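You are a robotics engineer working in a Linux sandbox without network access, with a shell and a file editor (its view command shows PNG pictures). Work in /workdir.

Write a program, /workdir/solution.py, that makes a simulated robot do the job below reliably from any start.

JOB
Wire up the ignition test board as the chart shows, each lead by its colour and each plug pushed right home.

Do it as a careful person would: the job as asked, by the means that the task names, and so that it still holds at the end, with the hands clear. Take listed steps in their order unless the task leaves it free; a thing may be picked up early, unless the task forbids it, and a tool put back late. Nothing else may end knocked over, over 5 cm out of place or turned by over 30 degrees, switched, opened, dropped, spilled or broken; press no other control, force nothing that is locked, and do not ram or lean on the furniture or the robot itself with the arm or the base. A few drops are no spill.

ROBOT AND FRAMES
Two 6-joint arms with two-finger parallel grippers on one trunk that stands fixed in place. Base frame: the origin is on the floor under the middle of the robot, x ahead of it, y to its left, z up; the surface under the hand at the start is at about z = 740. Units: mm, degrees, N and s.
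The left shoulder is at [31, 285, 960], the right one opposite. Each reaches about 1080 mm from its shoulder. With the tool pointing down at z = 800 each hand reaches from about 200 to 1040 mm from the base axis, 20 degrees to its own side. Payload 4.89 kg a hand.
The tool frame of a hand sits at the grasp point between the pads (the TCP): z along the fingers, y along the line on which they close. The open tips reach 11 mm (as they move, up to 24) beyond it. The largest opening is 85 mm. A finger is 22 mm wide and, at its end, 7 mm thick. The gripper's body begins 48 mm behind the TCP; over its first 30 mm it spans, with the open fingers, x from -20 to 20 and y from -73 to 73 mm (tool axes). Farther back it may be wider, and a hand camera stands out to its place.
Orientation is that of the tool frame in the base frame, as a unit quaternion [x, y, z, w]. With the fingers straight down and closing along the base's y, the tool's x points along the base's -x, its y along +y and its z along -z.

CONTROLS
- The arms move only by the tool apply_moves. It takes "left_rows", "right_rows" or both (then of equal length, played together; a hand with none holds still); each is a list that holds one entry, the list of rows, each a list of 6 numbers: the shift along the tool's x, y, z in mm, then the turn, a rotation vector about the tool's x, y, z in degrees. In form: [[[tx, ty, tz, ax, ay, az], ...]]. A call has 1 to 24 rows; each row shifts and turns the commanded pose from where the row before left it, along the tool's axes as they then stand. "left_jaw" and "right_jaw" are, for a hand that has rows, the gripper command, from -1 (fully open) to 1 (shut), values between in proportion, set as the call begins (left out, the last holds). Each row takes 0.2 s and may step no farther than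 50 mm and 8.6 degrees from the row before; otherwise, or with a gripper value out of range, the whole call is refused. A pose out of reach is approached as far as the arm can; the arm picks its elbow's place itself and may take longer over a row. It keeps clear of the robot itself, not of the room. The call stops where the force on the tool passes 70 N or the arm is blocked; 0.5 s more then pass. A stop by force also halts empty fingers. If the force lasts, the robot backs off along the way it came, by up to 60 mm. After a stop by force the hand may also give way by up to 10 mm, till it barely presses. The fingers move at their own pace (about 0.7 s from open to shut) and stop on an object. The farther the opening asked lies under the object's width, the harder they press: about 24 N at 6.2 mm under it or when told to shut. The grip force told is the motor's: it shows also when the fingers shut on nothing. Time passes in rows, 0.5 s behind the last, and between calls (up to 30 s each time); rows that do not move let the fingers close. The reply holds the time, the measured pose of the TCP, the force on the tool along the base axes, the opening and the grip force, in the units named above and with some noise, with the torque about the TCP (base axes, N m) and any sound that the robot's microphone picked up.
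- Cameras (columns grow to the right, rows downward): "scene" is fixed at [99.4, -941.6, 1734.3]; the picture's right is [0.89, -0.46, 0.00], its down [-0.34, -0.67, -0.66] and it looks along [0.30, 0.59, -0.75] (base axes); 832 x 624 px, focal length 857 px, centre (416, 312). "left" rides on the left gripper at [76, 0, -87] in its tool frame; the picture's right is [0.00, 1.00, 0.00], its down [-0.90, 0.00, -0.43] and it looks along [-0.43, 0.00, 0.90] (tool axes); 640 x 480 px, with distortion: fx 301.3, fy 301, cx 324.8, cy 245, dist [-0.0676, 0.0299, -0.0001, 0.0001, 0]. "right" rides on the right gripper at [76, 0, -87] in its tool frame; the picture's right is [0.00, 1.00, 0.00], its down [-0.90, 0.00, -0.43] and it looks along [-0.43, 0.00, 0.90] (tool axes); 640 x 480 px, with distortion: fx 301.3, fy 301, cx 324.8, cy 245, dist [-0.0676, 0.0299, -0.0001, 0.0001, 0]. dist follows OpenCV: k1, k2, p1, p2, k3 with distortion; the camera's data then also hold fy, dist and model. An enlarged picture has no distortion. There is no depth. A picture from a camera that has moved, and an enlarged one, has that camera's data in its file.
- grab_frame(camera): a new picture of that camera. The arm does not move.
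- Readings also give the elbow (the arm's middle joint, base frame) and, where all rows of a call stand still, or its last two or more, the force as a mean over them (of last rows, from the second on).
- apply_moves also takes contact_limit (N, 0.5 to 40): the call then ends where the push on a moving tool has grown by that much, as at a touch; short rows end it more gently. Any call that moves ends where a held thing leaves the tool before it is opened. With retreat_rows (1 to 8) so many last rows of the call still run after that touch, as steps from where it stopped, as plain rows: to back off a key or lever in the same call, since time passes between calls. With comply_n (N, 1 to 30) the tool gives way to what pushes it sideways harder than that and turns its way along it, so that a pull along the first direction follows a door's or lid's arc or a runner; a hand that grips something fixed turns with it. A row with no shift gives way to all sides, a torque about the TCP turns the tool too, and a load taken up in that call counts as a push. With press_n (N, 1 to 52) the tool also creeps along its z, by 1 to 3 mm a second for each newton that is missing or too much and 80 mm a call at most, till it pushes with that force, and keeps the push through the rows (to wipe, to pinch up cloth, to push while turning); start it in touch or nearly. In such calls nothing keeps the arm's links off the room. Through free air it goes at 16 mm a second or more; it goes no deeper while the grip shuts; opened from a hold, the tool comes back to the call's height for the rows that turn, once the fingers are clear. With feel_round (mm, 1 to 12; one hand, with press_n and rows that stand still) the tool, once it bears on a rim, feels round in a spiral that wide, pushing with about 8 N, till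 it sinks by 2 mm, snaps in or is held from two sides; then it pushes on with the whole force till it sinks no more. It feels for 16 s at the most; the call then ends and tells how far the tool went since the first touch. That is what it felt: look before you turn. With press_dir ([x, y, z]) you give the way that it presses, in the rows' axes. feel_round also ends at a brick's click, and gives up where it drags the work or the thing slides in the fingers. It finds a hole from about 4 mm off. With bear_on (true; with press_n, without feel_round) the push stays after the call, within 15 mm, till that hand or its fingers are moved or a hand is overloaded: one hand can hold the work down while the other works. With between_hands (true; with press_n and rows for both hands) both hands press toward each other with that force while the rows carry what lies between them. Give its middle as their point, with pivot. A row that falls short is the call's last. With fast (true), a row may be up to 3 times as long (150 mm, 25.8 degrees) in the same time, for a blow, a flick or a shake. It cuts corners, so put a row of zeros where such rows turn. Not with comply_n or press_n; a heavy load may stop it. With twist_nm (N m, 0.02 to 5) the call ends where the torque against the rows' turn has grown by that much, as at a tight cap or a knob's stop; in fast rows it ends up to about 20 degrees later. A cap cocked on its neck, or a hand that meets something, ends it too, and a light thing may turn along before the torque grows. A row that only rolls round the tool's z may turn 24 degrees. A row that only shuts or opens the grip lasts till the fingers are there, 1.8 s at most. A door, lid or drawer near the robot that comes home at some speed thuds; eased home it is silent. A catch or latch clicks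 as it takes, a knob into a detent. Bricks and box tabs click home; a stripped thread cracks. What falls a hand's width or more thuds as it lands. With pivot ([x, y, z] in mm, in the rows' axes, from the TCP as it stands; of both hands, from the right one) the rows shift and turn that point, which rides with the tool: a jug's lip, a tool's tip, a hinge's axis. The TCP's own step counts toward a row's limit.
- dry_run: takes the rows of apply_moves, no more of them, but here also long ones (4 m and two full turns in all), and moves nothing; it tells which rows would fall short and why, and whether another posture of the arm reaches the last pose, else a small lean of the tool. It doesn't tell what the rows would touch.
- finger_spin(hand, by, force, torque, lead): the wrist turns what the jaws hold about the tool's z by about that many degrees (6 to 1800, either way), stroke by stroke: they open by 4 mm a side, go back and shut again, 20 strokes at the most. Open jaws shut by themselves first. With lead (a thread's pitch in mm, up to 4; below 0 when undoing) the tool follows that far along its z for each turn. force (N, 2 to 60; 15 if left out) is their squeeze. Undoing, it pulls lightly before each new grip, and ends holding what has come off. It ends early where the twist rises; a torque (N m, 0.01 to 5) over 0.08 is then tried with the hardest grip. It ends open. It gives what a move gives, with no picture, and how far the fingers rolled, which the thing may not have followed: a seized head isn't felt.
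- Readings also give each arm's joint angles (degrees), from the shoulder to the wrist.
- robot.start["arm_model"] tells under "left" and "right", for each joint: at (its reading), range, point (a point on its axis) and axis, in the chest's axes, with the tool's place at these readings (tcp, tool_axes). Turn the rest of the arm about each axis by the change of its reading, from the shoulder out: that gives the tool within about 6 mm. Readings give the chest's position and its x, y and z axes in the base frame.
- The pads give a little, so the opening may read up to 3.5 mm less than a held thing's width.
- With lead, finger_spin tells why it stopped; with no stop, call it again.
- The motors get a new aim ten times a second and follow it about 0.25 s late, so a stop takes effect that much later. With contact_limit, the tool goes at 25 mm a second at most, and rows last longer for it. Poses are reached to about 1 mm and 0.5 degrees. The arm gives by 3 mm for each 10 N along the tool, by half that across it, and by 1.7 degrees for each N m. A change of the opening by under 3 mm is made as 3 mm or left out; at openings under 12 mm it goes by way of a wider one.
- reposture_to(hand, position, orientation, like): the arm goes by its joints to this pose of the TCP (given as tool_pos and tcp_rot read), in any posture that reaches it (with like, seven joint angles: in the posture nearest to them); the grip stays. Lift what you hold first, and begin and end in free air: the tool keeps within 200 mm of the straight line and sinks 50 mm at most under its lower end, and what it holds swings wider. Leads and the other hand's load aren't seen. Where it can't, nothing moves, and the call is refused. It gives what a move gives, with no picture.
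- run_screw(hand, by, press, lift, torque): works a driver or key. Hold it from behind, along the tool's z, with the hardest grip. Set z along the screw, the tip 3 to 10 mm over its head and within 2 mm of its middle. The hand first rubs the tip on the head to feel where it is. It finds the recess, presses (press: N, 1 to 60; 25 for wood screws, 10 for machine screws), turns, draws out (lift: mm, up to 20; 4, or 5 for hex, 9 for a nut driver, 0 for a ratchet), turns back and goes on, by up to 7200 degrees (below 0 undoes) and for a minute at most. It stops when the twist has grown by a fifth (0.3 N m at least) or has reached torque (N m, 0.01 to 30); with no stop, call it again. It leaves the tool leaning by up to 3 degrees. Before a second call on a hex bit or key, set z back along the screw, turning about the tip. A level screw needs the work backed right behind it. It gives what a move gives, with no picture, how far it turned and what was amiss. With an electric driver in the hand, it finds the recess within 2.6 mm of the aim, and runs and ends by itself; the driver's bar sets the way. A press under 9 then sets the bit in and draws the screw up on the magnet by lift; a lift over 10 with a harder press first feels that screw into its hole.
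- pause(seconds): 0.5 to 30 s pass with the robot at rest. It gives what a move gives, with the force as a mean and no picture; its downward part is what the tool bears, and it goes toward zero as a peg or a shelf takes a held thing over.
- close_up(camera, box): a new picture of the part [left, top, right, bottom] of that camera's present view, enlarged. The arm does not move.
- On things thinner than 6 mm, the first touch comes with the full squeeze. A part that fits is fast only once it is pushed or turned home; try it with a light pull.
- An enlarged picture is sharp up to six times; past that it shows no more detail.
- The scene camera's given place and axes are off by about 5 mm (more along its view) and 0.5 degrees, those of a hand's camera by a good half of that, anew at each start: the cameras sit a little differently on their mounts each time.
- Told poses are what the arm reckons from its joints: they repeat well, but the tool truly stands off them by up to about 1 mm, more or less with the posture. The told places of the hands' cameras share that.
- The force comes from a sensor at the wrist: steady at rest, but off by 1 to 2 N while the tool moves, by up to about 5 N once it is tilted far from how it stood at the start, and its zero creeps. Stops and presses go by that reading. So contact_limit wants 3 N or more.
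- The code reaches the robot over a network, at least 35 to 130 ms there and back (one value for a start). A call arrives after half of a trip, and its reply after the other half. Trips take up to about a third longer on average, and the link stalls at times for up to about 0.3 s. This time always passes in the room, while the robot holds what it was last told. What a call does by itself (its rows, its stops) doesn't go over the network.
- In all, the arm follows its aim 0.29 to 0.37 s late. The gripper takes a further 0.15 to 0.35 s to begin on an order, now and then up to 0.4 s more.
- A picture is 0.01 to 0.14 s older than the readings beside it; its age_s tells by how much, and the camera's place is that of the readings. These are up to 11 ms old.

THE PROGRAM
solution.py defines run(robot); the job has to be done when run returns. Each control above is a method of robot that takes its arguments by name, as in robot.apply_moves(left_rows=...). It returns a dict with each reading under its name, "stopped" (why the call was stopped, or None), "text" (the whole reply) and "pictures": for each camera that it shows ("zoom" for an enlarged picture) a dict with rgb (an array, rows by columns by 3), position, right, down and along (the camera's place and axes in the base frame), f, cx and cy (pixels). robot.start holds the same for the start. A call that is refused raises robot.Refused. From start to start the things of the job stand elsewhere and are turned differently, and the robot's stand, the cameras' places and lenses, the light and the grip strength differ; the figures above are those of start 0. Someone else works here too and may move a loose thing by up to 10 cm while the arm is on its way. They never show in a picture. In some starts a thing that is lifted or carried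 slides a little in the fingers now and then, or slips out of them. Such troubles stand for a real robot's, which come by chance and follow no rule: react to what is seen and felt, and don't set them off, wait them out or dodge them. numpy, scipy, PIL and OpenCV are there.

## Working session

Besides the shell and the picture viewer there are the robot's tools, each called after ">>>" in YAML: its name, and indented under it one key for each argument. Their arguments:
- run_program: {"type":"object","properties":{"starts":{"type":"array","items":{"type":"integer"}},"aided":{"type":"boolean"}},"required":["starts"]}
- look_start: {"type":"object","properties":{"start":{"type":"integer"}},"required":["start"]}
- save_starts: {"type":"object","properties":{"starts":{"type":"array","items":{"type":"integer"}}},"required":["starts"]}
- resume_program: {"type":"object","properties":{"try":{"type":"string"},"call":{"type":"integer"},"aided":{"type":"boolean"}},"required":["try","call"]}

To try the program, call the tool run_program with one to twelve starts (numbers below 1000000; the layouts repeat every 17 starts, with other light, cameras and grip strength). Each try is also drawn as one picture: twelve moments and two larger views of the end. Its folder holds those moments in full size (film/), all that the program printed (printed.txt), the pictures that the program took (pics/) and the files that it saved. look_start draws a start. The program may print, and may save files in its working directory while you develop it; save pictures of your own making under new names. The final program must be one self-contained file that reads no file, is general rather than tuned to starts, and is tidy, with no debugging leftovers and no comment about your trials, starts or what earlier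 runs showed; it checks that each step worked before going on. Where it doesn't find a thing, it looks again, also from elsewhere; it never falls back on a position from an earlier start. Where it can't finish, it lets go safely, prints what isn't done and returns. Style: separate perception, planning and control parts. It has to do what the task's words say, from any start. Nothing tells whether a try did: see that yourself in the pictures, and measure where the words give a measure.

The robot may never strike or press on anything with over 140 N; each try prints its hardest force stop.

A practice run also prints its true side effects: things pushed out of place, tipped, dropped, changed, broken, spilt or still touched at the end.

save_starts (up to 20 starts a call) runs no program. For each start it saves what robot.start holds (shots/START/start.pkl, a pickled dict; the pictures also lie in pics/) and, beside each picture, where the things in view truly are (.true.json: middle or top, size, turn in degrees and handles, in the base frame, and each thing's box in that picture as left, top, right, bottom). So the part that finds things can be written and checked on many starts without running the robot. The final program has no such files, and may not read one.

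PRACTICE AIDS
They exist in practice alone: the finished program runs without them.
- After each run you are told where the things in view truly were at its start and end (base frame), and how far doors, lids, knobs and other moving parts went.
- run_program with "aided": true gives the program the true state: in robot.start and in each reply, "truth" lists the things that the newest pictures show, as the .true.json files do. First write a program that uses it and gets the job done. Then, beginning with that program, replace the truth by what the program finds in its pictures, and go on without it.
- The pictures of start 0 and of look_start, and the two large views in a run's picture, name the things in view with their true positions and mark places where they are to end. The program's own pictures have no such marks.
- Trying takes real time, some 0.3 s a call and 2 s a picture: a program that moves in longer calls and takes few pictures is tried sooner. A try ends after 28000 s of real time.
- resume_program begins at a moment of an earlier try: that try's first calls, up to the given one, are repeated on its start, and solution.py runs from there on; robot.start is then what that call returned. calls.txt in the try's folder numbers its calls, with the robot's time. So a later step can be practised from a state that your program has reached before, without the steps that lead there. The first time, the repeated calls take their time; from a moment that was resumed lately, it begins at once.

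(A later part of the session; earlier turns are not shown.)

```bash
cd /workdir && cat src/a_head.py src/b_view.py src/c_board.py
```

```text
"""Wire up the ignition test board as its chart shows.

Each plug is taken off the bench with a leaning hand, turned upright, lined up over its socket with
both hand cameras and pushed in until it snaps.  Units: mm, degrees, N.
"""
from collections import Counter
from dataclasses import dataclass, replace
from functools import cache, cached_property, lru_cache
from itertools import chain, islice, product

import cv2
import numpy as np
from scipy import ndimage
from scipy.optimize import least_squares
from scipy.spatial.transform import Rotation

# ======================================================================================
# The job and its parts
# ======================================================================================

# The sockets as labelled, with their distance along the row from its left end.
SOCKETS = {
    "COIL IN": 0.0, "CDI COIL": 85.0, "CDI KEY": 125.0, "CDI PULSE": 165.0, "SWITCH OFF": 240.0,
    "STATOR PULSE": 330.0, "STATOR CHARGE": 370.0, "REGULATOR AC": 460.0, "REGULATOR DC": 500.0,
    "BATTERY PLUS": 605.0,
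}
# The rows of the chart.
WIRING = {
    "yellow": ("CDI COIL", "COIL IN"),
    "black": ("CDI KEY", "SWITCH OFF"),
    "blue": ("STATOR PULSE", "CDI PULSE"),
    "green": ("STATOR CHARGE", "REGULATOR AC"),
    "red": ("REGULATOR DC", "BATTERY PLUS"),
}
BENCH_Z = 740.0
BENCH_TINT = np.array([1.15, 1.0, 0.835], np.float32)   # the wood's colour in white light
SOCKET_Z = BENCH_Z + 44.0
HOLE_R = 2.6

# A plug along its own axis, measured from the middle of the barrel towards the pin.
BARREL_R, BARREL_END, PIN_R, PIN_TIP, CONE_END = 6.0, 12.0, 2.0, 24.0, -22.0
WIRE_R, WIRE_LENGTH = 1.6, 275.0
HOME_DEPTH = 11.0   # how far the pin's tip is under the socket's face when the plug is home

# The gripper in its tool frame.
PAD_TIP, PAD_HALF_WIDTH = 23.7, 11.0
HANDS = ("left", "right")
UP = np.array([0.0, 0.0, 1.0])


def other(hand):
    return "right" if hand == "left" else "left"


def unit(v):
    v = np.asarray(v, float)
    return v / np.maximum(np.linalg.norm(v, axis=-1, keepdims=True), 1e-9)


def heading(yaw):
    return np.array([np.cos(np.radians(yaw)), np.sin(np.radians(yaw)), 0.0])


def yaw_of(v):
    return float(np.degrees(np.arctan2(v[1], v[0])))


def turned(v, yaw):
    return Rotation.from_euler("z", yaw, degrees=True).apply(v)


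def wrap(angle):
    return (angle + 180.0) % 360.0 - 180.0


def ramp(x, low, high):
    """0 at low, 1 at high, straight between."""
    return np.clip((x - low) / (high - low), 0.0, 1.0)


# ======================================================================================
# Perception: pictures and cameras
# ======================================================================================

@dataclass
class Mount:
    """What is learnt about one hand camera: its error in its own axes, and its white."""
    shift: np.ndarray
    turn: np.ndarray
    white: np.ndarray


def colour_classes(rgb):
    """Soft masks of the leads' colours and of brass in a white-balanced picture."""
    rgb = cv2.GaussianBlur(rgb.astype(np.float32), (0, 0), 0.7)
    logs = np.log(rgb + 8)
    red, blue = logs[..., 0] - logs[..., 1], logs[..., 2] - logs[..., 1]
    grey = rgb.mean(2)
    light = np.log((grey + 8) / float(np.percentile(grey[::4, ::4], 60) + 8))
    golden = ramp(red, -0.15, -0.02) * ramp(red, 0.45, 0.32)
    bluish = ramp(blue - red, 0.1, 0.6) * ramp(blue, 0.1, 0.28)
    beside_blue = ramp(cv2.dilate(bluish, np.ones((3, 3), np.uint8)), 0.3, 0.8)
    return {
        "yellow": ramp(-blue, 0.46, 0.95) * golden,
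        "brass": ramp(-blue, 0.24, 0.5) * golden,
        "red": ramp(red, 0.33, 0.7) * ramp(blue, -0.42, -0.27),
        "green": ramp(-red, 0.0, 0.38) * ramp(-blue, -0.05, 0.12),
        "blue": bluish,
        "black": (ramp(blue - red - 0.22 * np.maximum(light, -0.8), -0.19, 0.02) * ramp(light, 0.35, 0.05)
                  * ramp(np.hypot(red, blue - 0.03), 0.36, 0.22) * (1 - beside_blue)),
    }


class View:
    """One picture with its camera model."""

    def __init__(self, picture, hand, mount):
        self.hand, self.mount = hand, mount
        self.raw = np.asarray(picture["rgb"], np.uint8)
        self.size = np.array(self.raw.shape[1::-1])
        self.focal = np.array([picture["f"], picture.get("fy", picture["f"])], float)
        self.centre = np.array([picture["cx"], picture["cy"]], float)
        self.k1, self.k2 = np.asarray(picture.get("dist", (0.0, 0.0)), float)[:2]
        self.told_position = np.array(picture["position"], float)
        axes = np.column_stack([picture[k] for k in ("right", "down", "along")])
        self.told_axes = Rotation.from_matrix(axes).as_matrix()
        self.use_mount(mount.shift, mount.turn)
        self.hidden = np.zeros(self.raw.shape[:2], np.uint8)

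    @property
    def rgb(self):
        return self.raw.astype(np.float32)

    def use_mount(self, shift, turn):
        self.position = self.told_position + self.told_axes @ shift
        self.axes = self.told_axes @ Rotation.from_rotvec(turn, degrees=True).as_matrix()

    def project(self, points):
        q = (np.asarray(points, float) - self.position) @ self.axes
        n = q[..., :2] / np.maximum(q[..., 2:], 1e-3)
        r2 = np.minimum((n * n).sum(-1, keepdims=True), 4.0)
        return n * (1 + self.k1 * r2 + self.k2 * r2 * r2) * self.focal + self.centre

    def rays(self, pixels):
        bent = (np.asarray(pixels, float) - self.centre) / self.focal
        n = bent
        for _ in range(8):
            r2 = (n * n).sum(-1, keepdims=True)
            n = bent / (1 + self.k1 * r2 + self.k2 * r2 * r2)
        return unit(np.concatenate([n, np.ones_like(n[..., :1])], -1) @ self.axes.T)

    def on_level(self, pixels, z):
        rays = self.rays(pixels)
        return self.position + rays * (z - self.position[2]) / np.minimum(rays[..., 2:], -1e-3)

    def shows(self, pixels, margin=1.0):
        return np.all((pixels >= margin) & (pixels <= self.size - 1 - margin), axis=-1)

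    def pixels_per_mm(self, point):
        return self.focal[0] / max((point - self.position) @ self.axes[:, 2], 1.0)

    def offset_to(self, point, pixel):
        """The shift of the camera that would make the point appear at that pixel."""
        ray, sight = self.rays(pixel), point - self.position
        return sight - (sight @ ray) * ray

    def hide(self, balls):
        """Disregard what the picture shows where these balls (x, y, z, radius) are."""
        for ball in balls:
            if (ball[:3] - self.position) @ self.axes[:, 2] > 1.5 * ball[3]:
                middle = tuple(int(round(x)) for x in self.project(ball[:3]))
                cv2.circle(self.hidden, middle, int(ball[3] * self.pixels_per_mm(ball[:3])), 1, -1)

    @cached_property
    def classes(self):
        return {name: np.uint8(255 * mask + 0.5) for name, mask in colour_classes(self.rgb / self.mount.white).items()}

    @lru_cache(maxsize=36)
    def blurred(self, colour, level):
        pair = np.dstack([self.classes[colour], self.classes["brass"]]) * np.float32(1 / 255)
        pair = cv2.GaussianBlur(pair, (0, 0), 2 ** (level / 4))
        pair[self.hidden > 0] = np.nan
        return pair

    def likeness(self, colour, blur, place):
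        """For each pixel, how much it looks like that lead, and how much like a brass pin (0 to 1).

        The blur is in mm at the distance of the place."""
        return self.blurred(colour, int(np.clip(round(4 * np.log2(blur * self.pixels_per_mm(place))), -4, 20)))

    @lru_cache(maxsize=24)
    def patches(self, colour, size):
        """How much each pixel stands out as the middle of a patch or line of that colour and width."""
        place = self.on_level(self.size * [0.5, 0.35], BENCH_Z)
        inner, outer = (self.likeness(colour, share * size, place)[..., 0] for share in (0.25, 0.9))
        return inner - outer

    def sample(self, image, points):
        """The image's values at points in the room, NaN outside the picture."""
        pixels = self.project(points).astype(np.float32)
        flat = pixels.reshape(-1, 2)
        padded = np.resize(flat, (-(-len(flat) // 1024), 1024, 2))
        values = cv2.remap(image, padded, None, cv2.INTER_LINEAR,
                           borderMode=cv2.BORDER_CONSTANT, borderValue=(np.nan,) * 4)
        return values.reshape((-1,) + image.shape[2:])[:len(flat)].reshape(pixels.shape[:-1] + image.shape[2:])


def level_grid(centre, half_x, half_y, step):
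    """Points of a level rectangle round a centre; rows run along x, columns along y."""
    xs, ys = np.arange(-half_x, half_x + step / 2, step), np.arange(-half_y, half_y + step / 2, step)
    gx, gy = np.meshgrid(xs, ys, indexing="ij")
    return np.stack([gx, gy, np.zeros_like(gx)], -1) + centre


def peaks(score, floor, window):
    """Index pairs of the local maxima above a floor, the highest first."""
    found = np.argwhere((score >= ndimage.maximum_filter(score, window)) & (score > floor))
    return found[np.argsort(-score[tuple(found.T)])]


def known_mean(values, least=1):
    """The mean over the first axis of what isn't NaN, as if at least so many were known."""
    values = np.array(values)
    return np.nan_to_num(values).sum(0) / np.maximum(np.isfinite(values).sum(0), least)


# ======================================================================================
# Perception: the board
# ======================================================================================

@dataclass
class Board:
    """The row of sockets: where the first one is, and the yaw of the way from front to back."""
    origin: np.ndarray
    yaw: float

    @cached_property
    def axes(self):
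        """Columns: along the row, from front to back, up."""
        return np.column_stack([heading(self.yaw - 90), heading(self.yaw), UP])

    def place(self, along, back, z):
        return np.r_[(self.origin + self.axes @ [along, back, 0])[:2], z]

    def socket(self, name):
        return self.place(SOCKETS[name], 0, self.origin[2])

    def local(self, points):
        return (points - self.origin) @ self.axes


def spot_holes(view):
    """Places at socket height that look like a small dark hole in a bright face."""
    grid = level_grid(np.r_[view.position[:2], SOCKET_Z], 380, 450, 1.0)
    picture = view.rgb.mean(2)
    grey = np.nan_to_num(np.vstack([view.sample(picture, strip) for strip in np.array_split(grid, 8)]))
    smooth = cv2.GaussianBlur(grey, (0, 0), 1.0)
    rings = np.zeros((19, 19), np.uint8)
    for radius, angle in product((6, 8.5), np.arange(12) * np.pi / 6):
        rings[9 + round(radius * np.cos(angle)), 9 + round(radius * np.sin(angle))] = 1
    darkest = cv2.erode(smooth, rings)
    score = (darkest - smooth) / (darkest + 15) * (darkest > 0.9 * np.median(grey[grey > 0]))
    return np.array([grid[i, j] for i, j in peaks(score, 0.15, 7)[:40]]).reshape(-1, 3)


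def match_board(spots):
    """The board whose sockets best match the spots, or None."""
    offsets = np.array(list(SOCKETS.values()))
    gaps = offsets[None] - offsets[:, None]
    best, best_score = None, 5.0
    for a in spots:
        for b in spots:
            length = np.linalg.norm(b - a)
            if length < 70 or b[1] >= a[1]:
                continue
            along = (b - a) / length
            for first in np.nonzero(np.abs(gaps - length) < 4 + 0.03 * length)[0]:
                origin = a - offsets[first] * along
                misses = np.linalg.norm(origin + offsets[:, None, None] * along - spots, axis=2).min(1)
                score = np.exp(-(misses / 9) ** 2).sum()
                if score > best_score:
                    best, best_score = Board(origin, yaw_of(along) + 90), score
    return best


def find_hole(view, guess, reach):
    """The pixel of the hole's middle, if a clean hole shows within reach of the guess."""
    step = 0.25
    grid = level_grid(guess, reach + 8, reach + 8, step)
    grey = view.sample(view.rgb.mean(2), grid)
    if np.isnan(grey).mean() > 0.3:
        return None
    grey = np.nan_to_num(grey)
    blur = max(0.6, 0.8 / view.pixels_per_mm(guess))
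    smooth = cv2.GaussianBlur(grey, (0, 0), blur / step)
    ring = HOLE_R + 1.6 + 1.5 * blur
    round_about = np.array([np.roll(smooth, (round(ring / step * np.cos(a)), round(ring / step * np.sin(a))), (0, 1))
                            for a in np.arange(16) * np.pi / 8])
    inside = cv2.GaussianBlur(grey, (0, 0), 1.4 / step)
    score = (round_about.min(0) - inside) / (round_about.max(0) + 15)
    score[np.linalg.norm(grid - guess, axis=2) > reach] = 0
    index = np.unravel_index(np.argmax(score), score.shape)
    if score[index] < 0.1:
        return None
    middle = grid[index]
    for _ in range(3):
        offset = (grid - middle)[..., :2]
        radius = np.linalg.norm(offset, axis=2)
        rim = (radius > ring - 0.6) & (radius < ring + 0.6)
        terms = np.dstack([offset, np.ones_like(radius)])
        face = terms @ np.linalg.lstsq(terms[rim], grey[rim], rcond=None)[0]
        weight = ramp(1 - grey / np.maximum(face, 1), 0.08, 0.3) * (radius < ring - 0.3)
        if weight.sum() * step ** 2 < 6:
            return None
        middle = (grid * weight[..., None]).sum((0, 1)) / weight.sum()
    return view.project(middle)


def calibrate(views, board, mounts, reach):
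    """Fit the board's place and the hand cameras' mounts to the holes in the views.

    Returns the board and, for each hand, the views and sockets whose holes agree with the fit."""
    seen = [(view, name, pixel) for view in views for name in SOCKETS
            for pixel in [find_hole(view, board.socket(name), reach)] if pixel is not None]

    def unpack(x):
        for view in views:
            own = x[4:10] if view.hand == "left" else x[10:16]
            view.use_mount(own[:3], own[3:])
        return Board(x[:3].copy(), x[3])

    def misses(x):
        fitted = unpack(x)
        return np.array([(view.project(fitted.socket(name)) - pixel) / view.pixels_per_mm(fitted.socket(name))
                         for view, name, pixel in seen]).reshape(-1, 2)

    spread = np.tile([4.0, 4.0, 8.0, 0.6, 0.6, 0.6], 2)
    start = np.concatenate([board.origin, [board.yaw]] + [np.r_[mounts[h].shift, mounts[h].turn] for h in HANDS])
    x = least_squares(lambda x: np.r_[misses(x).ravel() / 0.5, x[4:] / spread, (x[2] - SOCKET_Z) / 0.5],
                      start, loss="soft_l1").x
    good = np.linalg.norm(misses(x), axis=1) < 1.5
    board = unpack(x)
    for hand, own in zip(HANDS, (x[4:10], x[10:16])):
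        mounts[hand].shift, mounts[hand].turn = own[:3], own[3:]
    return board, {hand: [(view, name) for (view, name, _), ok in zip(seen, good) if ok and view.hand == hand] for hand in HANDS}


def white_of(sightings, board):
    """A camera's white, from the faces beside the holes that it saw or, if those are overexposed, from the bench."""
    def tint(colours, darkest, brightest):
        colours = np.concatenate(colours)
        colours = colours[(colours.max(1) > darkest) & (colours.max(1) < brightest)]
        return np.median(colours / np.maximum(colours[:, 1:2], 1), axis=0) if len(colours) >= 8 else None

    faces = [view.sample(view.rgb, board.socket(name) + 8 * board.axes[:, 0] * [[1], [-1]]) for view, name in sightings]
    before_board = np.array([board.place(along, back, BENCH_Z) for along in range(0, 600, 15) for back in range(-240, -70, 15)])
    bench = [view.sample(view.rgb / BENCH_TINT, before_board) for view in {view for view, _ in sightings}]
    return next(white for white in (tint(faces, 60, 247), tint(bench, 45, 215), np.ones(3)) if white is not None)
```

```bash
cd /workdir && cat src/d_leads.py
```

```text
# ======================================================================================
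# Perception: plugs and wires
# ======================================================================================

PLUG_SEEN = 0.24   # the least score of a real plug
HELD_SEEN = 0.15   # and of one that the fingers half hide
WIRE_STEP = 5.0


@dataclass(frozen=True)
class Plug:
    """The middle of a plug's barrel and the way its pin points."""
    colour: str
    centre: np.ndarray
    axis: np.ndarray
    score: float = 1.0

    def point(self, along):
        return self.centre + along * self.axis

    @property
    def tilt(self):
        """How far the pin points under the level."""
        return float(np.degrees(np.arcsin(np.clip(-self.axis[2], -1, 1))))

    def overlaps(self, plug):
        offset = self.centre - plug.centre
        return np.linalg.norm(offset) < 26 and np.linalg.norm(np.cross(offset, plug.axis)) < 10

    def into_frame(self, origin, axes):
        return replace(self, centre=(self.centre - origin) @ axes, axis=self.axis @ axes)

    def out_of_frame(self, origin, axes):
        return replace(self, centre=origin + axes @ self.centre, axis=axes @ self.axis)


@dataclass(frozen=True)
class Crossing:
    """Where a lead passes over or under the lead of that colour."""
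    along: int     # mm from the front of the barrel
    colour: str
    on_top: bool
    side: float    # 1 if, towards the plug, the other lead goes on to the left; else -1


@dataclass(frozen=True)
class End:
    """A loose end of a lead: its plug, points of the wire from there on, and its crossings in their order."""
    plug: Plug
    wire: np.ndarray
    crossings: tuple = ()

    @property
    def balls(self):
        plug = [np.r_[self.plug.point(along), radius] for along, radius in
                ((-17, 3.5), (-8, BARREL_R), (0, BARREL_R), (8, BARREL_R), (16, PIN_R), (22, PIN_R))]
        return np.vstack([plug, np.column_stack([self.wire, np.full(len(self.wire), WIRE_R)])])

    @cached_property
    def course(self):
        """Points a millimetre apart along the barrel and the wire."""
        corners = np.vstack([self.plug.point(BARREL_END), self.wire])
        lengths = np.r_[0, np.cumsum(np.linalg.norm(np.diff(corners, axis=0), axis=1))]
        points = np.column_stack([np.interp(np.arange(lengths[-1]), lengths, column) for column in corners.T])
        return ndimage.gaussian_filter1d(points, 2, axis=0, mode="nearest")


def seated_plug(colour, socket, proud=0.0):
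    return Plug(colour, socket + (PIN_TIP - HOME_DEPTH + proud) * UP, -UP)


# A plug's outline.  Each row: place along the axis, place across it, the radius of the rim it lies on
# (0 on a side), the outward direction along and across, the class (0 lead, 1 brass) and a weight.
OUTLINE = np.array([(along, side * across, rim, out_along, side * out_across, kind, weight) for side in (-1, 1)
                    for along, across, rim, out_along, out_across, kind, weight in
                    [(t, BARREL_R, 0, 0, 1, 0, 1.0) for t in (-10, -6, -2, 2, 6, 10)]
                    + [(BARREL_END, w, BARREL_R, 1, 0, 0, 1.2) for w in (3.4, 4.6)]
                    + [(-BARREL_END, 5.0, BARREL_R, -1, 0, 0, 0.7), (-16, 3.4, 0, 0, 1, 0, 0.6), (-20, 2.6, 0, 0, 1, 0, 0.6)]
                    + [(t, PIN_R, 0, 0, 1, 1, 1.2) for t in (15.5, 18, 20, 22)]
                    + [(PIN_TIP, 0.5, 0, 1, 0, 1, 0.8)]])
# Points on the axis.  Each row: place along it, the class, and the weight for or against that class.
SPINE = np.array([(-8, 0, 1), (0, 0, 1), (8, 0, 1), (-17, 0, 1), (-25, 0, 0.7), (18, 1, 1), (21.5, 1, 1),
                  (21, 0, -1), (28, 0, -1), (31, 0, -1)], float)


def plug_scores(views, colour, centres, axes, width, with_pin=True, least=0.7):
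    """How well each plug pose fits the views, about 0.5 at best; width is the edge's softness in mm.

    What is hidden is left out of the mean, down to a least number of whole outlines."""
    outline, spine = (rows if with_pin else rows[rows[:, 0] <= BARREL_END] for rows in (OUTLINE, SPINE))
    along, across, rim, out_along, out_across, kind, weight = outline.T
    brass_is_lead = (colour == "yellow") & (spine[:, 0] == 21)
    signed = np.r_[weight, spine[:, 2] * (1 - 0.7 * brass_is_lead) * 0.4 * width]
    total, weights = np.zeros(len(centres)), np.zeros(len(centres))
    for view in views:
        if not view.shows(view.project(centres[0]), -60):
            continue
        likeness = view.likeness(colour, 0.6 * width, centres[0])
        sight = unit(centres - view.position)
        side = unit(np.cross(axes, sight))
        away, onward = np.cross(side, axes), np.cross(sight, side)
        bulge = -np.sign((sight * axes).sum(1))[:, None] * out_along * np.sqrt(np.maximum(rim ** 2 - across ** 2, 0))
        edge = (centres[:, None] + along[:, None] * axes[:, None] + across[:, None] * side[:, None]
                + bulge[..., None] * away[:, None])
        outward = width * (out_along[:, None] * onward[:, None] + out_across[:, None] * side[:, None])
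        contrast = view.sample(likeness, edge - outward) - view.sample(likeness, edge + outward)
        middle = view.sample(likeness, centres[:, None] + spine[:, :1] * axes[:, None])
        values = np.hstack([contrast[:, np.arange(len(kind)), kind.astype(int)],
                            middle[:, np.arange(len(spine)), spine[:, 1].astype(int)]])
        total += np.nan_to_num(values) @ signed
        weights += np.isfinite(values) @ np.abs(signed)
    return total / np.maximum(weights, least * weight.sum())


def best_plug(views, colour, centres, axes, width, prior, **scoring):
    """The best of all pairings of a centre with an axis."""
    centres, axes = np.repeat(centres, len(axes), 0), np.tile(axes, (len(centres), 1))
    merit = plug_scores(views, colour, centres, axes, width, **scoring) - prior(centres, axes)
    best = np.argmax(merit)
    return Plug(colour, centres[best], axes[best], float(merit[best]))


def refine_plug(views, plug, stages, prior, **scoring):
    """Search round a plug pose; each stage gives the edge width, and the spread in place and direction."""
    rng = np.random.default_rng(0)
    mean = np.r_[plug.centre, plug.axis]
    for width, reach, swing in stages:
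        spread = np.diag([reach ** 2] * 3 + [np.radians(swing) ** 2] * 3)
        for _ in range(6):
            trials = rng.multivariate_normal(mean, spread, 200)
            trials[0] = mean
            centres, axes = trials[:, :3], unit(trials[:, 3:])
            merit = plug_scores(views, plug.colour, centres, axes, width, **scoring) - prior(centres, axes)
            best = np.hstack([centres, axes])[np.argsort(-merit)[:20]]
            spread = (best - mean).T @ (best - mean) / len(best) + 1e-8 * np.eye(6)
            mean = best.mean(0)
    centre, axis = mean[:3], unit(mean[3:])
    return Plug(plug.colour, centre, axis, float(plug_scores(views, plug.colour, centre[None], axis[None], 1.2)[0]))


def lowest_point(centres, axes):
    rim = centres[..., 2] - BARREL_END * np.abs(axes[..., 2]) - BARREL_R * np.sqrt(1 - np.minimum(axes[..., 2] ** 2, 1))
    return np.minimum(rim, centres[..., 2] + (PIN_TIP - 1.5) * axes[..., 2] - 1.5)


def resting_prior(centres, axes):
    """A loose plug is never under the bench top, and mostly lies flat on it."""
    above = lowest_point(centres, axes) - BENCH_Z
    return 0.03 * np.maximum(-above, 0) + 0.04 * np.tanh(np.maximum(above, 0) / 8) + 0.03 * np.tanh(np.abs(axes[:, 2]) / 0.4)


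def barrel_spots(views, colour, room):
    """Places where the views agree on a patch of the colour as big as a barrel, the clearest first."""
    heights = BENCH_Z + np.arange(BARREL_R, 110, 2.0)
    spots = []
    for view in views:
        for pixel in peaks(np.nan_to_num(view.patches(colour, 2 * BARREL_R)), 0.18, 13)[:25, ::-1]:
            places = view.on_level(np.tile(pixel, (len(heights), 1)), heights[:, None])
            clarity = known_mean([v.sample(v.patches(colour, 2 * BARREL_R), places) for v in views], min(len(views), 1.5))
            clarity = (clarity - 0.03 * np.tanh((heights - heights[0]) / 8)) * room.may_hold_loose_plug(colour, places)
            spots.append((clarity.max(), places[np.argmax(clarity)]))
    kept = []
    for clarity, place in sorted(spots, key=lambda spot: room.doubt(colour, spot[1]) - spot[0]):
        if clarity > 0.12 and all(np.linalg.norm(place - k) > 14 for k in kept):
            kept.append(place)
    return kept[:7]


def barrel_contrasts(views, plug, wire_alongside=False):
    """How clearly both long sides of the barrel stand out in each view that shows them, the clearest first."""
    line = plug.point(np.arange(-10, 11, 4)[:, None])
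    contrasts = []
    for view in views:
        sides = np.multiply.outer([[1], [-1]], unit(np.cross(plug.axis, plug.centre - view.position)))
        likeness = view.likeness(plug.colour, 0.7, plug.centre)
        inner, outer, beyond = (view.sample(likeness, line + (BARREL_R + out) * sides)[..., 0] for out in (-1.7, 1.7, 5.5))
        contrasts.append((inner - (np.fmin(outer, beyond) if wire_alongside else outer)).min(0).mean())
    return sorted(filter(np.isfinite, contrasts), reverse=True)


def is_loose_plug(views, plug, room):
    """Tells a plug from a wire by its barrel; among the board's coloured parts, two views must show that well."""
    if plug.score < PLUG_SEEN or not room.may_hold_loose_plug(plug.colour, plug.centre[None])[0]:
        return False
    if room.is_on_bench(plug.centre):
        return max(barrel_contrasts(views, plug, wire_alongside=True), default=0) > 0.2
    contrasts = barrel_contrasts(views, plug)
    return len(contrasts) > 1 and contrasts[1] > 0.4 and plug.score > 1.3 * PLUG_SEEN


def find_plugs(views, colour, room):
    """The loose plugs of a colour in the views, the surest first.  The wire helps to tell which way one points."""
    def sureness(plug):
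        return plug.score - room.doubt(colour, plug.centre)

    directions = np.array([np.cos(tilt) * heading(yaw) - np.sin(tilt) * UP
                           for tilt in np.radians([0, 25, 55]) for yaw in range(0, 360, 15)])
    seeds = [best_plug(views, colour, level_grid(spot, 3, 3, 3).reshape(-1, 3), directions, 2.4,
                       lambda centres, axes: 0.5 * resting_prior(centres, axes))
             for spot in barrel_spots(views, colour, room)]
    fits = [refine_plug(views, replace(seed, axis=seed.axis * [way, way, 1]), [(2.0, 2.5, 9), (1.2, 1.2, 5)], resting_prior)
            for seed in sorted(seeds, key=sureness, reverse=True)[:4] if seed.score > 0.15 for way in (1, -1)]
    fits = [plug for plug in fits if is_loose_plug(views, plug, room)]
    plugs = []
    for plug in sorted(fits, key=lambda fit: sureness(fit) + 0.02 * len(trace_wire(views, fit, 35)), reverse=True):
        if not any(plug.overlaps(p) for p in plugs):
            plugs.append(plug)
    return plugs


def track_plug(view, plug, reach, swing):
    """Where a close view from above shows a loose plug that may have slid or swung a little."""
    def prior(centres, axes):
        return (0.01 * np.abs(centres[:, 2] - plug.centre[2]) + 0.3 * np.abs(axes[:, 2] - plug.axis[2])
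                + 0.002 * np.linalg.norm(centres - plug.centre, axis=1))

    axes = turned(plug.axis, np.linspace(-swing, swing, 11))
    rough = best_plug([view], plug.colour, level_grid(plug.centre, reach, reach, 2).reshape(-1, 3), axes, 2.0, prior)
    return refine_plug([view], rough, [(1.4, 1.2, 5), (0.7, 0.5, 2)], prior)


def fit_held_plug(views, plug, closing, reach, swing):
    """Where the views show a plug that may have slid or turned between pads that close along closing."""
    def prior(centres, axes):
        shift = centres - plug.centre
        return (0.008 * (shift @ closing) ** 2 + 10 * (axes @ closing) ** 2
                + 0.003 * np.linalg.norm(shift, axis=1) + 0.05 * np.linalg.norm(axes - plug.axis, axis=1))

    plane = np.array([plug.axis, np.cross(closing, plug.axis), closing])
    centres = plug.centre + level_grid(np.zeros(3), reach, reach, 1.0).reshape(-1, 3) @ plane
    axes = Rotation.from_rotvec(np.outer(np.arange(-swing, swing + 1, 4), closing), degrees=True).apply(plug.axis)
    least = 1.4 * len(views)   # so that a pose gains nothing by hiding behind a finger
    rough = best_plug(views, plug.colour, centres, axes, 1.4, prior, least=least)
    return refine_plug(views, rough, [(1.0, 0.8, 3), (0.5, 0.4, 1.5)], prior, least=least)


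def pin_shows(view, plug):
    """Whether the brass pin stands out where the plug's pose puts it."""
    line = plug.point(np.arange(17, 23, 1.8)[:, None])
    sides = np.multiply.outer([[1], [-1]], unit(np.cross(plug.axis, plug.centre - view.position)))
    likeness = view.likeness(plug.colour, 0.4, plug.centre)
    inner, outer = (view.sample(likeness, line + radius * sides)[..., 1] for radius in (PIN_R - 1, PIN_R + 1))
    return np.nan_to_num(inner - outer).mean() > 0.25


def standing_height(views, colour, socket):
    """How far a plug stands proud of its socket, or None if none of that colour is seen in it."""
    heights = np.arange(-2, HOME_DEPTH + 1, 0.25)
    offsets = level_grid(np.zeros(3), 1.5, 1.5, 0.75).reshape(-1, 3)
    centres = (seated_plug(colour, socket).centre + heights[:, None, None] * UP + offsets).reshape(-1, 3)
    scores = plug_scores(views, colour, centres, np.tile(-UP, (len(centres), 1)), 0.8, with_pin=False)
    scores = (scores.reshape(len(heights), -1) - 0.03 * (offsets ** 2).sum(1)).max(1)
    return float(heights[np.argmax(scores)]) if scores.max() > PLUG_SEEN else None


def trace_wire(views, plug, length):
    """Points of the wire from a plug onwards, as far as the views bear it out (a beam search)."""
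    ring = np.arange(10) * np.pi / 5
    bends = np.vstack([[0, 0]] + [size * np.column_stack([np.cos(ring), np.sin(ring)]) for size in (0.1, 0.26)])
    starts = level_grid(plug.point(CONE_END), 1, 1, 1).reshape(-1, 1, 3)
    paths, ways, gains = starts, np.tile(-plug.axis, (len(starts), 1)), np.zeros((len(starts), 1))
    merit = np.zeros(len(starts))
    for _ in range(int(length / WIRE_STEP)):
        side = unit(np.cross(ways, [0.02, 0.01, 1]))
        onward = unit(ways[:, None] + bends[:, :1] * side[:, None] + bends[:, 1:] * np.cross(side, ways)[:, None])
        points = paths[:, -1:] + WIRE_STEP * onward
        points[..., 2] = np.maximum(points[..., 2], BENCH_Z + WIRE_R)
        onward = unit(points - paths[:, -1:])
        gain = known_mean([np.clip(v.sample(v.patches(plug.colour, 2 * WIRE_R), points), 0, 0.3) for v in views],
                          min(len(views), 1.5))
        total = (merit[:, None] + gain - 0.9 * ((onward - ways[:, None]) ** 2).sum(2)
                 - 0.015 * np.tanh((points[..., 2] - BENCH_Z - WIRE_R) / 5)).ravel()
        order = np.argsort(-total)[:1500]
        cells = np.round(np.hstack([points.reshape(-1, 3) / [1.2, 1.2, 2], onward.reshape(-1, 3) / 0.15])[order])
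        keep = order[np.sort(np.unique(cells, axis=0, return_index=True)[1])[:200]]
        parent = keep // len(bends)
        paths = np.concatenate([paths[parent], points.reshape(-1, 1, 3)[keep]], 1)
        gains = np.hstack([gains[parent], gain.reshape(-1, 1)[keep]])
        ways, merit = onward.reshape(-1, 3)[keep], total[keep]
    return paths[0, :np.argmax(np.cumsum(gains[0] - 0.07)) + 1]


def find_lead(views, colour, room):
    """The lead's loose ends.  A doubtful plug counts only if a wire of its colour leaves it."""
    wanted = len(room.empty_sockets(colour))
    ends = []
    for plug in find_plugs(views, colour, room):
        if len(ends) < wanted:
            wire = trace_wire(views, plug, 200)
            if len(wire) * WIRE_STEP > 45 or plug.score > 1.6 * PLUG_SEEN:
                ends.append(End(plug, wire))
    return ends


def interruption(views, end, along, crossed):
    """How far a lead takes on the crossed lead's colour near that point of its course (0 to 1), or NaN if unseen."""
    def shade(view, wire):
        values = view.sample(view.rgb, wire)
        values = values[np.isfinite(values[:, 0])]
        return np.median(values, axis=0) if len(values) > 3 else np.full(3, np.nan)

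    stretch = np.arange(max(along - 9, 0), min(along + 10, len(end.course)))
    leeway = ramp(stretch, 24, 40)[:, None] * unit(np.cross(np.gradient(end.course, axis=0)[stretch], UP))
    band = end.course[stretch] + np.multiply.outer(np.linspace(-1.5, 1.5, 7), leeway)
    changes = []
    for view in views:
        own = shade(view, end.wire)
        towards = shade(view, crossed.wire) - own
        changes.append(((view.sample(view.rgb, band) - own) @ towards / (towards @ towards + 1)).min(0).max())
    changes = list(filter(np.isfinite, changes))
    return np.median(changes) if changes else np.nan


def find_crossings(views, end, others):
    """Where this end crosses other leads.  The one that takes on the other's colour there lies under."""
    crossings = []
    for crossed in others:
        distances = np.linalg.norm(end.course[:, None, :2] - crossed.course[:, :2], axis=2)
        nearest = distances.argmin(1)
        own_way, their_way = np.gradient(end.course, axis=0), np.gradient(crossed.course, axis=0)[nearest]
        aside = np.cross(their_way, end.course - crossed.course[nearest])[:, 2]
        for i in np.nonzero((aside[:-1] * aside[1:] < 0) & (distances.min(1)[:-1] < 1.5))[0]:
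            verdict = interruption(views, crossed, nearest[i], end) - interruption(views, end, i, crossed)
            if abs(verdict) > 0.35 and not any(c.colour == crossed.plug.colour and abs(c.along - i) < 15 for c in crossings):
                side = np.sign(np.cross(own_way[i], their_way[i])[2] * (own_way[i] @ their_way[i]))
                crossings.append(Crossing(int(i), crossed.plug.colour, bool(verdict > 0), side))
    return tuple(sorted(crossings, key=lambda crossing: crossing.along))
```

```bash
cd /workdir && cat src/e_motion.py
```

```text
# ======================================================================================
# Planning: poses, arms and clearance
# ======================================================================================

WRIST = 242.0   # how far behind the TCP the wrist's last two axes meet
CAMERA_PLACE = np.array([76.0, 0.0, -87.0])
CAMERA_CLEAR_VIEW = unit([-0.21, 0.0, 0.98])   # the middle of what the fingers leave free
TRAVEL_Z = BENCH_Z + 230       # over the arches of the leads that are plugged in
LOW_TRAVEL_Z = BENCH_Z + 125   # over the leads that lie before the board


@dataclass(frozen=True)
class Pose:
    """A tool pose with a level closing line.

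    At yaw 0 the camera is on the robot's side; a positive pitch swings the fingers forward."""
    position: np.ndarray
    yaw: float = 0.0
    pitch: float = 0.0

    @cached_property
    def axes(self):
        forward, sin, cos = heading(self.yaw), np.sin(np.radians(self.pitch)), np.cos(np.radians(self.pitch))
        return np.column_stack([-cos * forward - sin * UP, heading(self.yaw + 90), sin * forward - cos * UP])

    def moved(self, shift):
        return replace(self, position=self.position + shift)

    def at_height(self, z):
        return replace(self, position=np.r_[self.position[:2], z])


def pose_with(tool_point, place, yaw, pitch):
    """The pose that puts a point given in the tool frame at a place in the room."""
    return Pose(place - Pose(place, yaw, pitch).axes @ tool_point, yaw, pitch)


def pose_looking_at(target, distance, yaw, pitch):
    return pose_with(CAMERA_PLACE + distance * CAMERA_CLEAR_VIEW, target, yaw, pitch)


def interpolate(start, waypoints, step, turn):
    """Evenly spaced poses from start through the waypoints."""
    poses = []
    for goal in waypoints:
        shift, yaw, pitch = goal.position - start.position, goal.yaw - start.yaw, goal.pitch - start.pitch
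        count = int(np.ceil(max(np.linalg.norm(shift) / step, np.hypot(yaw, pitch) / turn, 1) - 1e-6))
        poses += [Pose(start.position + t * shift, start.yaw + t * yaw, start.pitch + t * pitch)
                  for t in np.arange(1, count + 1) / count]
        start = goal
    return poses


class ArmModel:
    """Forward and inverse kinematics from the robot's own description of an arm."""

    def __init__(self, model, chest):
        self.moving = [i for i, axis in enumerate(model["axis"]) if np.any(axis)]
        self.rest = np.array(model["at"])[self.moving]
        self.limits = np.array(model["range"])[self.moving]
        self.points = np.array(model["point"])[self.moving] + chest
        self.joint_axes = unit(np.array(model["axis"])[self.moving])
        self.tcp, self.tool = np.array(model["tcp"]) + chest, np.array(model["tool_axes"]).T

    def forward(self, joints):
        """The TCP, the tool's axes, and a point and the direction of each joint's axis."""
        turns = Rotation.from_rotvec(self.joint_axes * (joints - self.rest)[:, None], degrees=True).as_matrix()
        rotation, shift, points, axes = np.eye(3), np.zeros(3), [], []
        for point, axis, turn in zip(self.points, self.joint_axes, turns):
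            points.append(rotation @ point + shift)
            axes.append(rotation @ axis)
            rotation = rotation @ turn
            shift = points[-1] - rotation @ point
        return rotation @ self.tcp + shift, rotation @ self.tool, np.array(points), np.array(axes)

    def inverse(self, pose, joints):
        """Joint angles close to the given ones that reach the pose, or None."""
        start, goal_axes = joints, pose.axes
        for _ in range(8):
            tcp, tool, points, axes = self.forward(joints)
            error = np.r_[(pose.position - tcp) / 300, 0.5 * np.cross(tool.T, goal_axes.T).sum(0)]
            if np.linalg.norm(error) < 5e-3:
                return joints if np.abs(joints - start).max() < 30 else None
            jacobian = np.vstack([np.cross(axes, tcp - points).T / 300, axes.T])
            joints = joints + np.degrees(np.linalg.solve(jacobian.T @ jacobian + 1e-4 * np.eye(6), jacobian.T @ error))
        return None

    def joints_for(self, pose):
        """The joint angles for an upright pose in the posture that the arm starts in."""
        joints = self.rest
        for step in interpolate(Pose(self.tcp), [pose], 30, 12):
            joints = self.inverse(step, joints)
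        return joints

    def joint_slack(self, joints):
        """How many degrees the joints are from their ends, from a folded or straight elbow and a straight wrist."""
        return min((joints - self.limits[:, 0]).min() - 3, (self.limits[:, 1] - joints).min() - 3,
                   joints[2] - 20, 157 - joints[2], abs(joints[4]) - 12, 168 - abs(joints[4]))

    def balls(self, joints):
        """Balls (x, y, z, radius) that cover the shoulder, the upper arm, the forearm and the wrist."""
        tcp, tool, points, axes = self.forward(joints)
        elbow = points[2] - axes[1] * ((points[2] - points[1]) @ axes[1])
        parts = ((points[1::-1], 75), (np.linspace(points[1], elbow, 9), 60), (np.linspace(points[2], points[3], 6), 60),
                 ([points[4], tcp - WRIST * tool[:, 2]], 61))
        return [np.column_stack([centres, np.full(len(centres), radius)]) for centres, radius in parts]


@cache
def finger_balls(opening):
    """Balls that cover the two fingers and their links, in the tool frame."""
    inner = opening / 2
    tip = PAD_TIP - 13 * (opening / 85) ** 2.2
    one = [(x, inner + 4, tip - 4, 4) for x in (-7, 0, 7)]
    one += [(x, inner + 7, tip - back, 7) for x in (-4.5, 4.5) for back in (12, 21, 30)]
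    one += [(x, inner + out, tip - back, 9) for x in (-5, 5) for out, back in ((17, 35), (24, 40), (33, 49))]
    one += [(0, 0.5 * inner + 42, -44, 11), (0, 0.2 * inner + 54, -66, 12)]
    one += [(x, 0.5 * inner + 18, -38, 12) for x in (-8, 8)]
    one = np.array(one, float)
    return np.vstack([one, one * [1, -1, 1, 1]])


HAND_BALLS = np.array([(0, -22, -66, 24), (0, 22, -66, 24), (0, 0, -105, 40), (0, 0, -145, 44), (0, 0, -190, 46),
                       (45, 0, -112, 20), (80, 0, -100, 27)], float)


def placed(balls, pose):
    return np.column_stack([balls[:, :3] @ pose.axes.T + pose.position, balls[:, 3]])


def hand_balls(pose, opening):
    return placed(np.vstack([HAND_BALLS, finger_balls(opening)]), pose)


# The board's plate, its socket blocks and its parts: from and to along the row, front to back, and top.
BOARD_BOXES = np.array([
    (-58, 678, -36, 104, -31), (-20, 20, -27, 13, 0), (65, 185, -27, 13, 0), (220, 260, -27, 13, 0),
    (310, 390, -27, 13, 0), (440, 520, -27, 13, 0), (585, 625, -27, 13, 0),
    (-36, 36, 18, 92, 0), (80, 170, 13, 74, -4), (222, 258, 18, 56, 8), (310, 390, 13, 92, -6),
    (450, 510, 13, 72, -2), (558, 652, 15, 72, 30)], float)
BENCH_FRONT = -290.0
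CHART_FOOT, CHART_LEAN = 100.0, np.radians(25)   # nothing is moved behind this slope


class Room:
    """What the arms must keep clear of."""

    def __init__(self, arm_bases):
        self.arm_bases = arm_bases
        self.board = None
        self.plugged = {}    # socket name: colour
        self.phantoms = []   # what looked like a plug from afar, but not from close by
        self.tried = {"grasp": [], "pinch": []}   # places where a lead was reached for
        self.mishaps = Counter()                  # by socket, hand and yaw: how often a plug didn't go in

    def empty_sockets(self, colour):
        return [name for name in WIRING[colour] if name not in self.plugged]

    def times_tried(self, kind, place):
        return sum(np.linalg.norm(earlier - place) < 9 for earlier in self.tried[kind])

    def is_phantom(self, colour, place):
        return any(p.colour == colour and np.linalg.norm((p.centre - place)[:2]) < 15 for p in self.phantoms)

    def is_on_bench(self, place):
        return place[2] < BENCH_Z + 28 and self.board.local(place)[1] < BOARD_BOXES[0, 2]

    def doubt(self, colour, place):
        """How much less a plug's score counts at this place."""
        return 0.3 * self.is_phantom(colour, place) + 0.15 * (not self.is_on_bench(place))

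    def may_hold_loose_plug(self, colour, points):
        """Whether each point is near the board, outside its parts and away from that lead's plugged end."""
        u, v, _ = self.board.local(points).T
        free = self.clearance(np.column_stack([points, np.zeros(len(points))])) > 1
        for name in WIRING[colour]:
            free &= (np.hypot(u - SOCKETS[name], v) > 22) | (name not in self.plugged)
        return free & (u > -270) & (u < 870) & (v > BENCH_FRONT + 14) & (points[:, 2] < BENCH_Z + 110)

    def clearance(self, balls):
        """The gap from each ball to the board, its plugs and the chart."""
        if self.board is None:
            return balls[:, 2] - balls[:, 3] - (BENCH_Z + 150)
        u, v, z = self.board.local(balls[:, :3]).T
        boxes = np.vstack([BOARD_BOXES] + [(SOCKETS[s] - 6, SOCKETS[s] + 6, -6, 6, 45) for s in self.plugged]).T[..., None]
        outside = np.array([np.maximum(boxes[0] - u, u - boxes[1]), np.maximum(boxes[2] - v, v - boxes[3]), z - boxes[4]])
        to_boxes = np.linalg.norm(np.maximum(outside, 0), axis=0) + np.minimum(outside.max(0), 0)
        to_chart = (CHART_FOOT - v) * np.cos(CHART_LEAN) + (balls[:, 2] - BENCH_Z) * np.sin(CHART_LEAN)
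        return np.minimum(to_boxes.min(0), to_chart) - balls[:, 3]

    def elbow_room(self, pose):
        """A quick guess at how much nearer to an arm's base the wrist could be."""
        wrist = pose.position - WRIST * pose.axes[:, 2]
        return np.linalg.norm((self.arm_bases - wrist)[:, :2], axis=1).min() - 298

    def hand_gap(self, pose, opening):
        """The hand's least gap to the board, the chart and (but for the fingers) the bench."""
        hand, fingers = placed(HAND_BALLS, pose), placed(finger_balls(opening), pose)
        gaps = self.clearance(np.vstack([hand + [0, 0, 0, 5], fingers]))
        return min(gaps.min(), (hand[:, 2] - hand[:, 3]).min() - BENCH_Z - 5)

    def gripping_gap(self, pose, opening):
        """The same for a hand that is lowered by feel, so that its fingertips may meet a top."""
        return self.hand_gap(pose.moved(2 * UP), opening)


def gap_between(balls, others):
    if not len(others):
        return np.inf
    return (np.linalg.norm(balls[:, None, :3] - others[:, :3], axis=2) - balls[:, 3:] - others[:, 3]).min()


@dataclass(frozen=True)
class ArmState:
    hand: str
    pose: Pose
    joints: np.ndarray
    opening: float


class Router:
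    """Finds ways for one arm that keep it clear of the room, of itself and of the other arm."""

    def __init__(self, models, room):
        self.models, self.room = models, room

    def body(self, state):
        return np.vstack(self.models[state.hand].balls(state.joints) + [hand_balls(state.pose, state.opening)])

    def slacks(self, state, obstacle):
        """The room to spare in each respect; none should be negative."""
        model, hand = self.models[state.hand], hand_balls(state.pose, state.opening)
        shoulder, upper_arm, forearm, wrist = model.balls(state.joints)
        lower_arm = np.vstack([forearm, wrist])
        return np.array([
            model.joint_slack(state.joints),
            self.room.hand_gap(state.pose, state.opening),
            min(self.room.clearance(lower_arm).min(), (lower_arm[:, 2] - lower_arm[:, 3]).min() - BENCH_Z) - 8,
            gap_between(np.vstack([shoulder, upper_arm, lower_arm, hand]), obstacle) - 22,
            gap_between(hand, shoulder[:1]) - 70,
            gap_between(wrist, upper_arm) - 25,
            np.hypot(wrist[:, 0], wrist[:, 1]).min() - 190])

    def follow(self, state, waypoints, obstacle=()):
        """The arm's state at the end of the waypoints, or None if the way isn't open.

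        An arm that is already too near to something may go on if it gets no nearer."""
        least = np.minimum(self.slacks(state, obstacle) - 0.5, 0)
        for pose in interpolate(state.pose, waypoints, 30, 12):
            state = replace(state, pose=pose, joints=self.models[state.hand].inverse(pose, state.joints))
            if state.joints is None or np.any(self.slacks(state, obstacle) < least):
                return None
        return state

    def ways_up(self, pose):
        """Poses by which a hand may rise from a pose, or come down to it, without sweeping through leads."""
        yield pose.at_height(max(pose.position[2], TRAVEL_Z))
        if self.room.board and pose.position[2] < TRAVEL_Z and self.room.board.local(pose.position)[1] < -90:
            yield pose.at_height(max(pose.position[2], LOW_TRAVEL_Z))

    def route(self, state, goal, obstacle=()):
        """Waypoints to the goal that pass over the leads, and the state there; or None."""
        for up in self.ways_up(state.pose):
            risen = self.follow(state, [up], obstacle)
            for down in self.ways_up(goal) if risen else ():
                for across in ways_across(up, down):
                    reached = self.follow(risen, across + [down, goal], obstacle)
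                    if reached:
                        return [up] + across + [down, goal], reached
        return None


def ways_across(start, goal):
    """Lists of waypoints between two raised poses: straight, higher, or farther from the shoulders."""
    low = [pose for pose in (start, goal) if pose.position[2] < TRAVEL_Z]
    if len(low) != 1:
        yield []
    (x, y, _), yaw = (start.position + goal.position) / 2, (start.yaw + goal.yaw) / 2
    for pose in low:
        yield [Pose(np.array([max(pose.position[0], 340), 0.5 * pose.position[1], TRAVEL_Z]), pose.yaw, 0.5 * pose.pitch)]
    yield [Pose(np.array([max(x, 450), y, TRAVEL_Z + 30]), yaw, 0)]
    yield [Pose(np.r_[max(p.position[0], 450), p.position[1], TRAVEL_Z + 50], p.yaw, 0) for p in (start, goal)]
```

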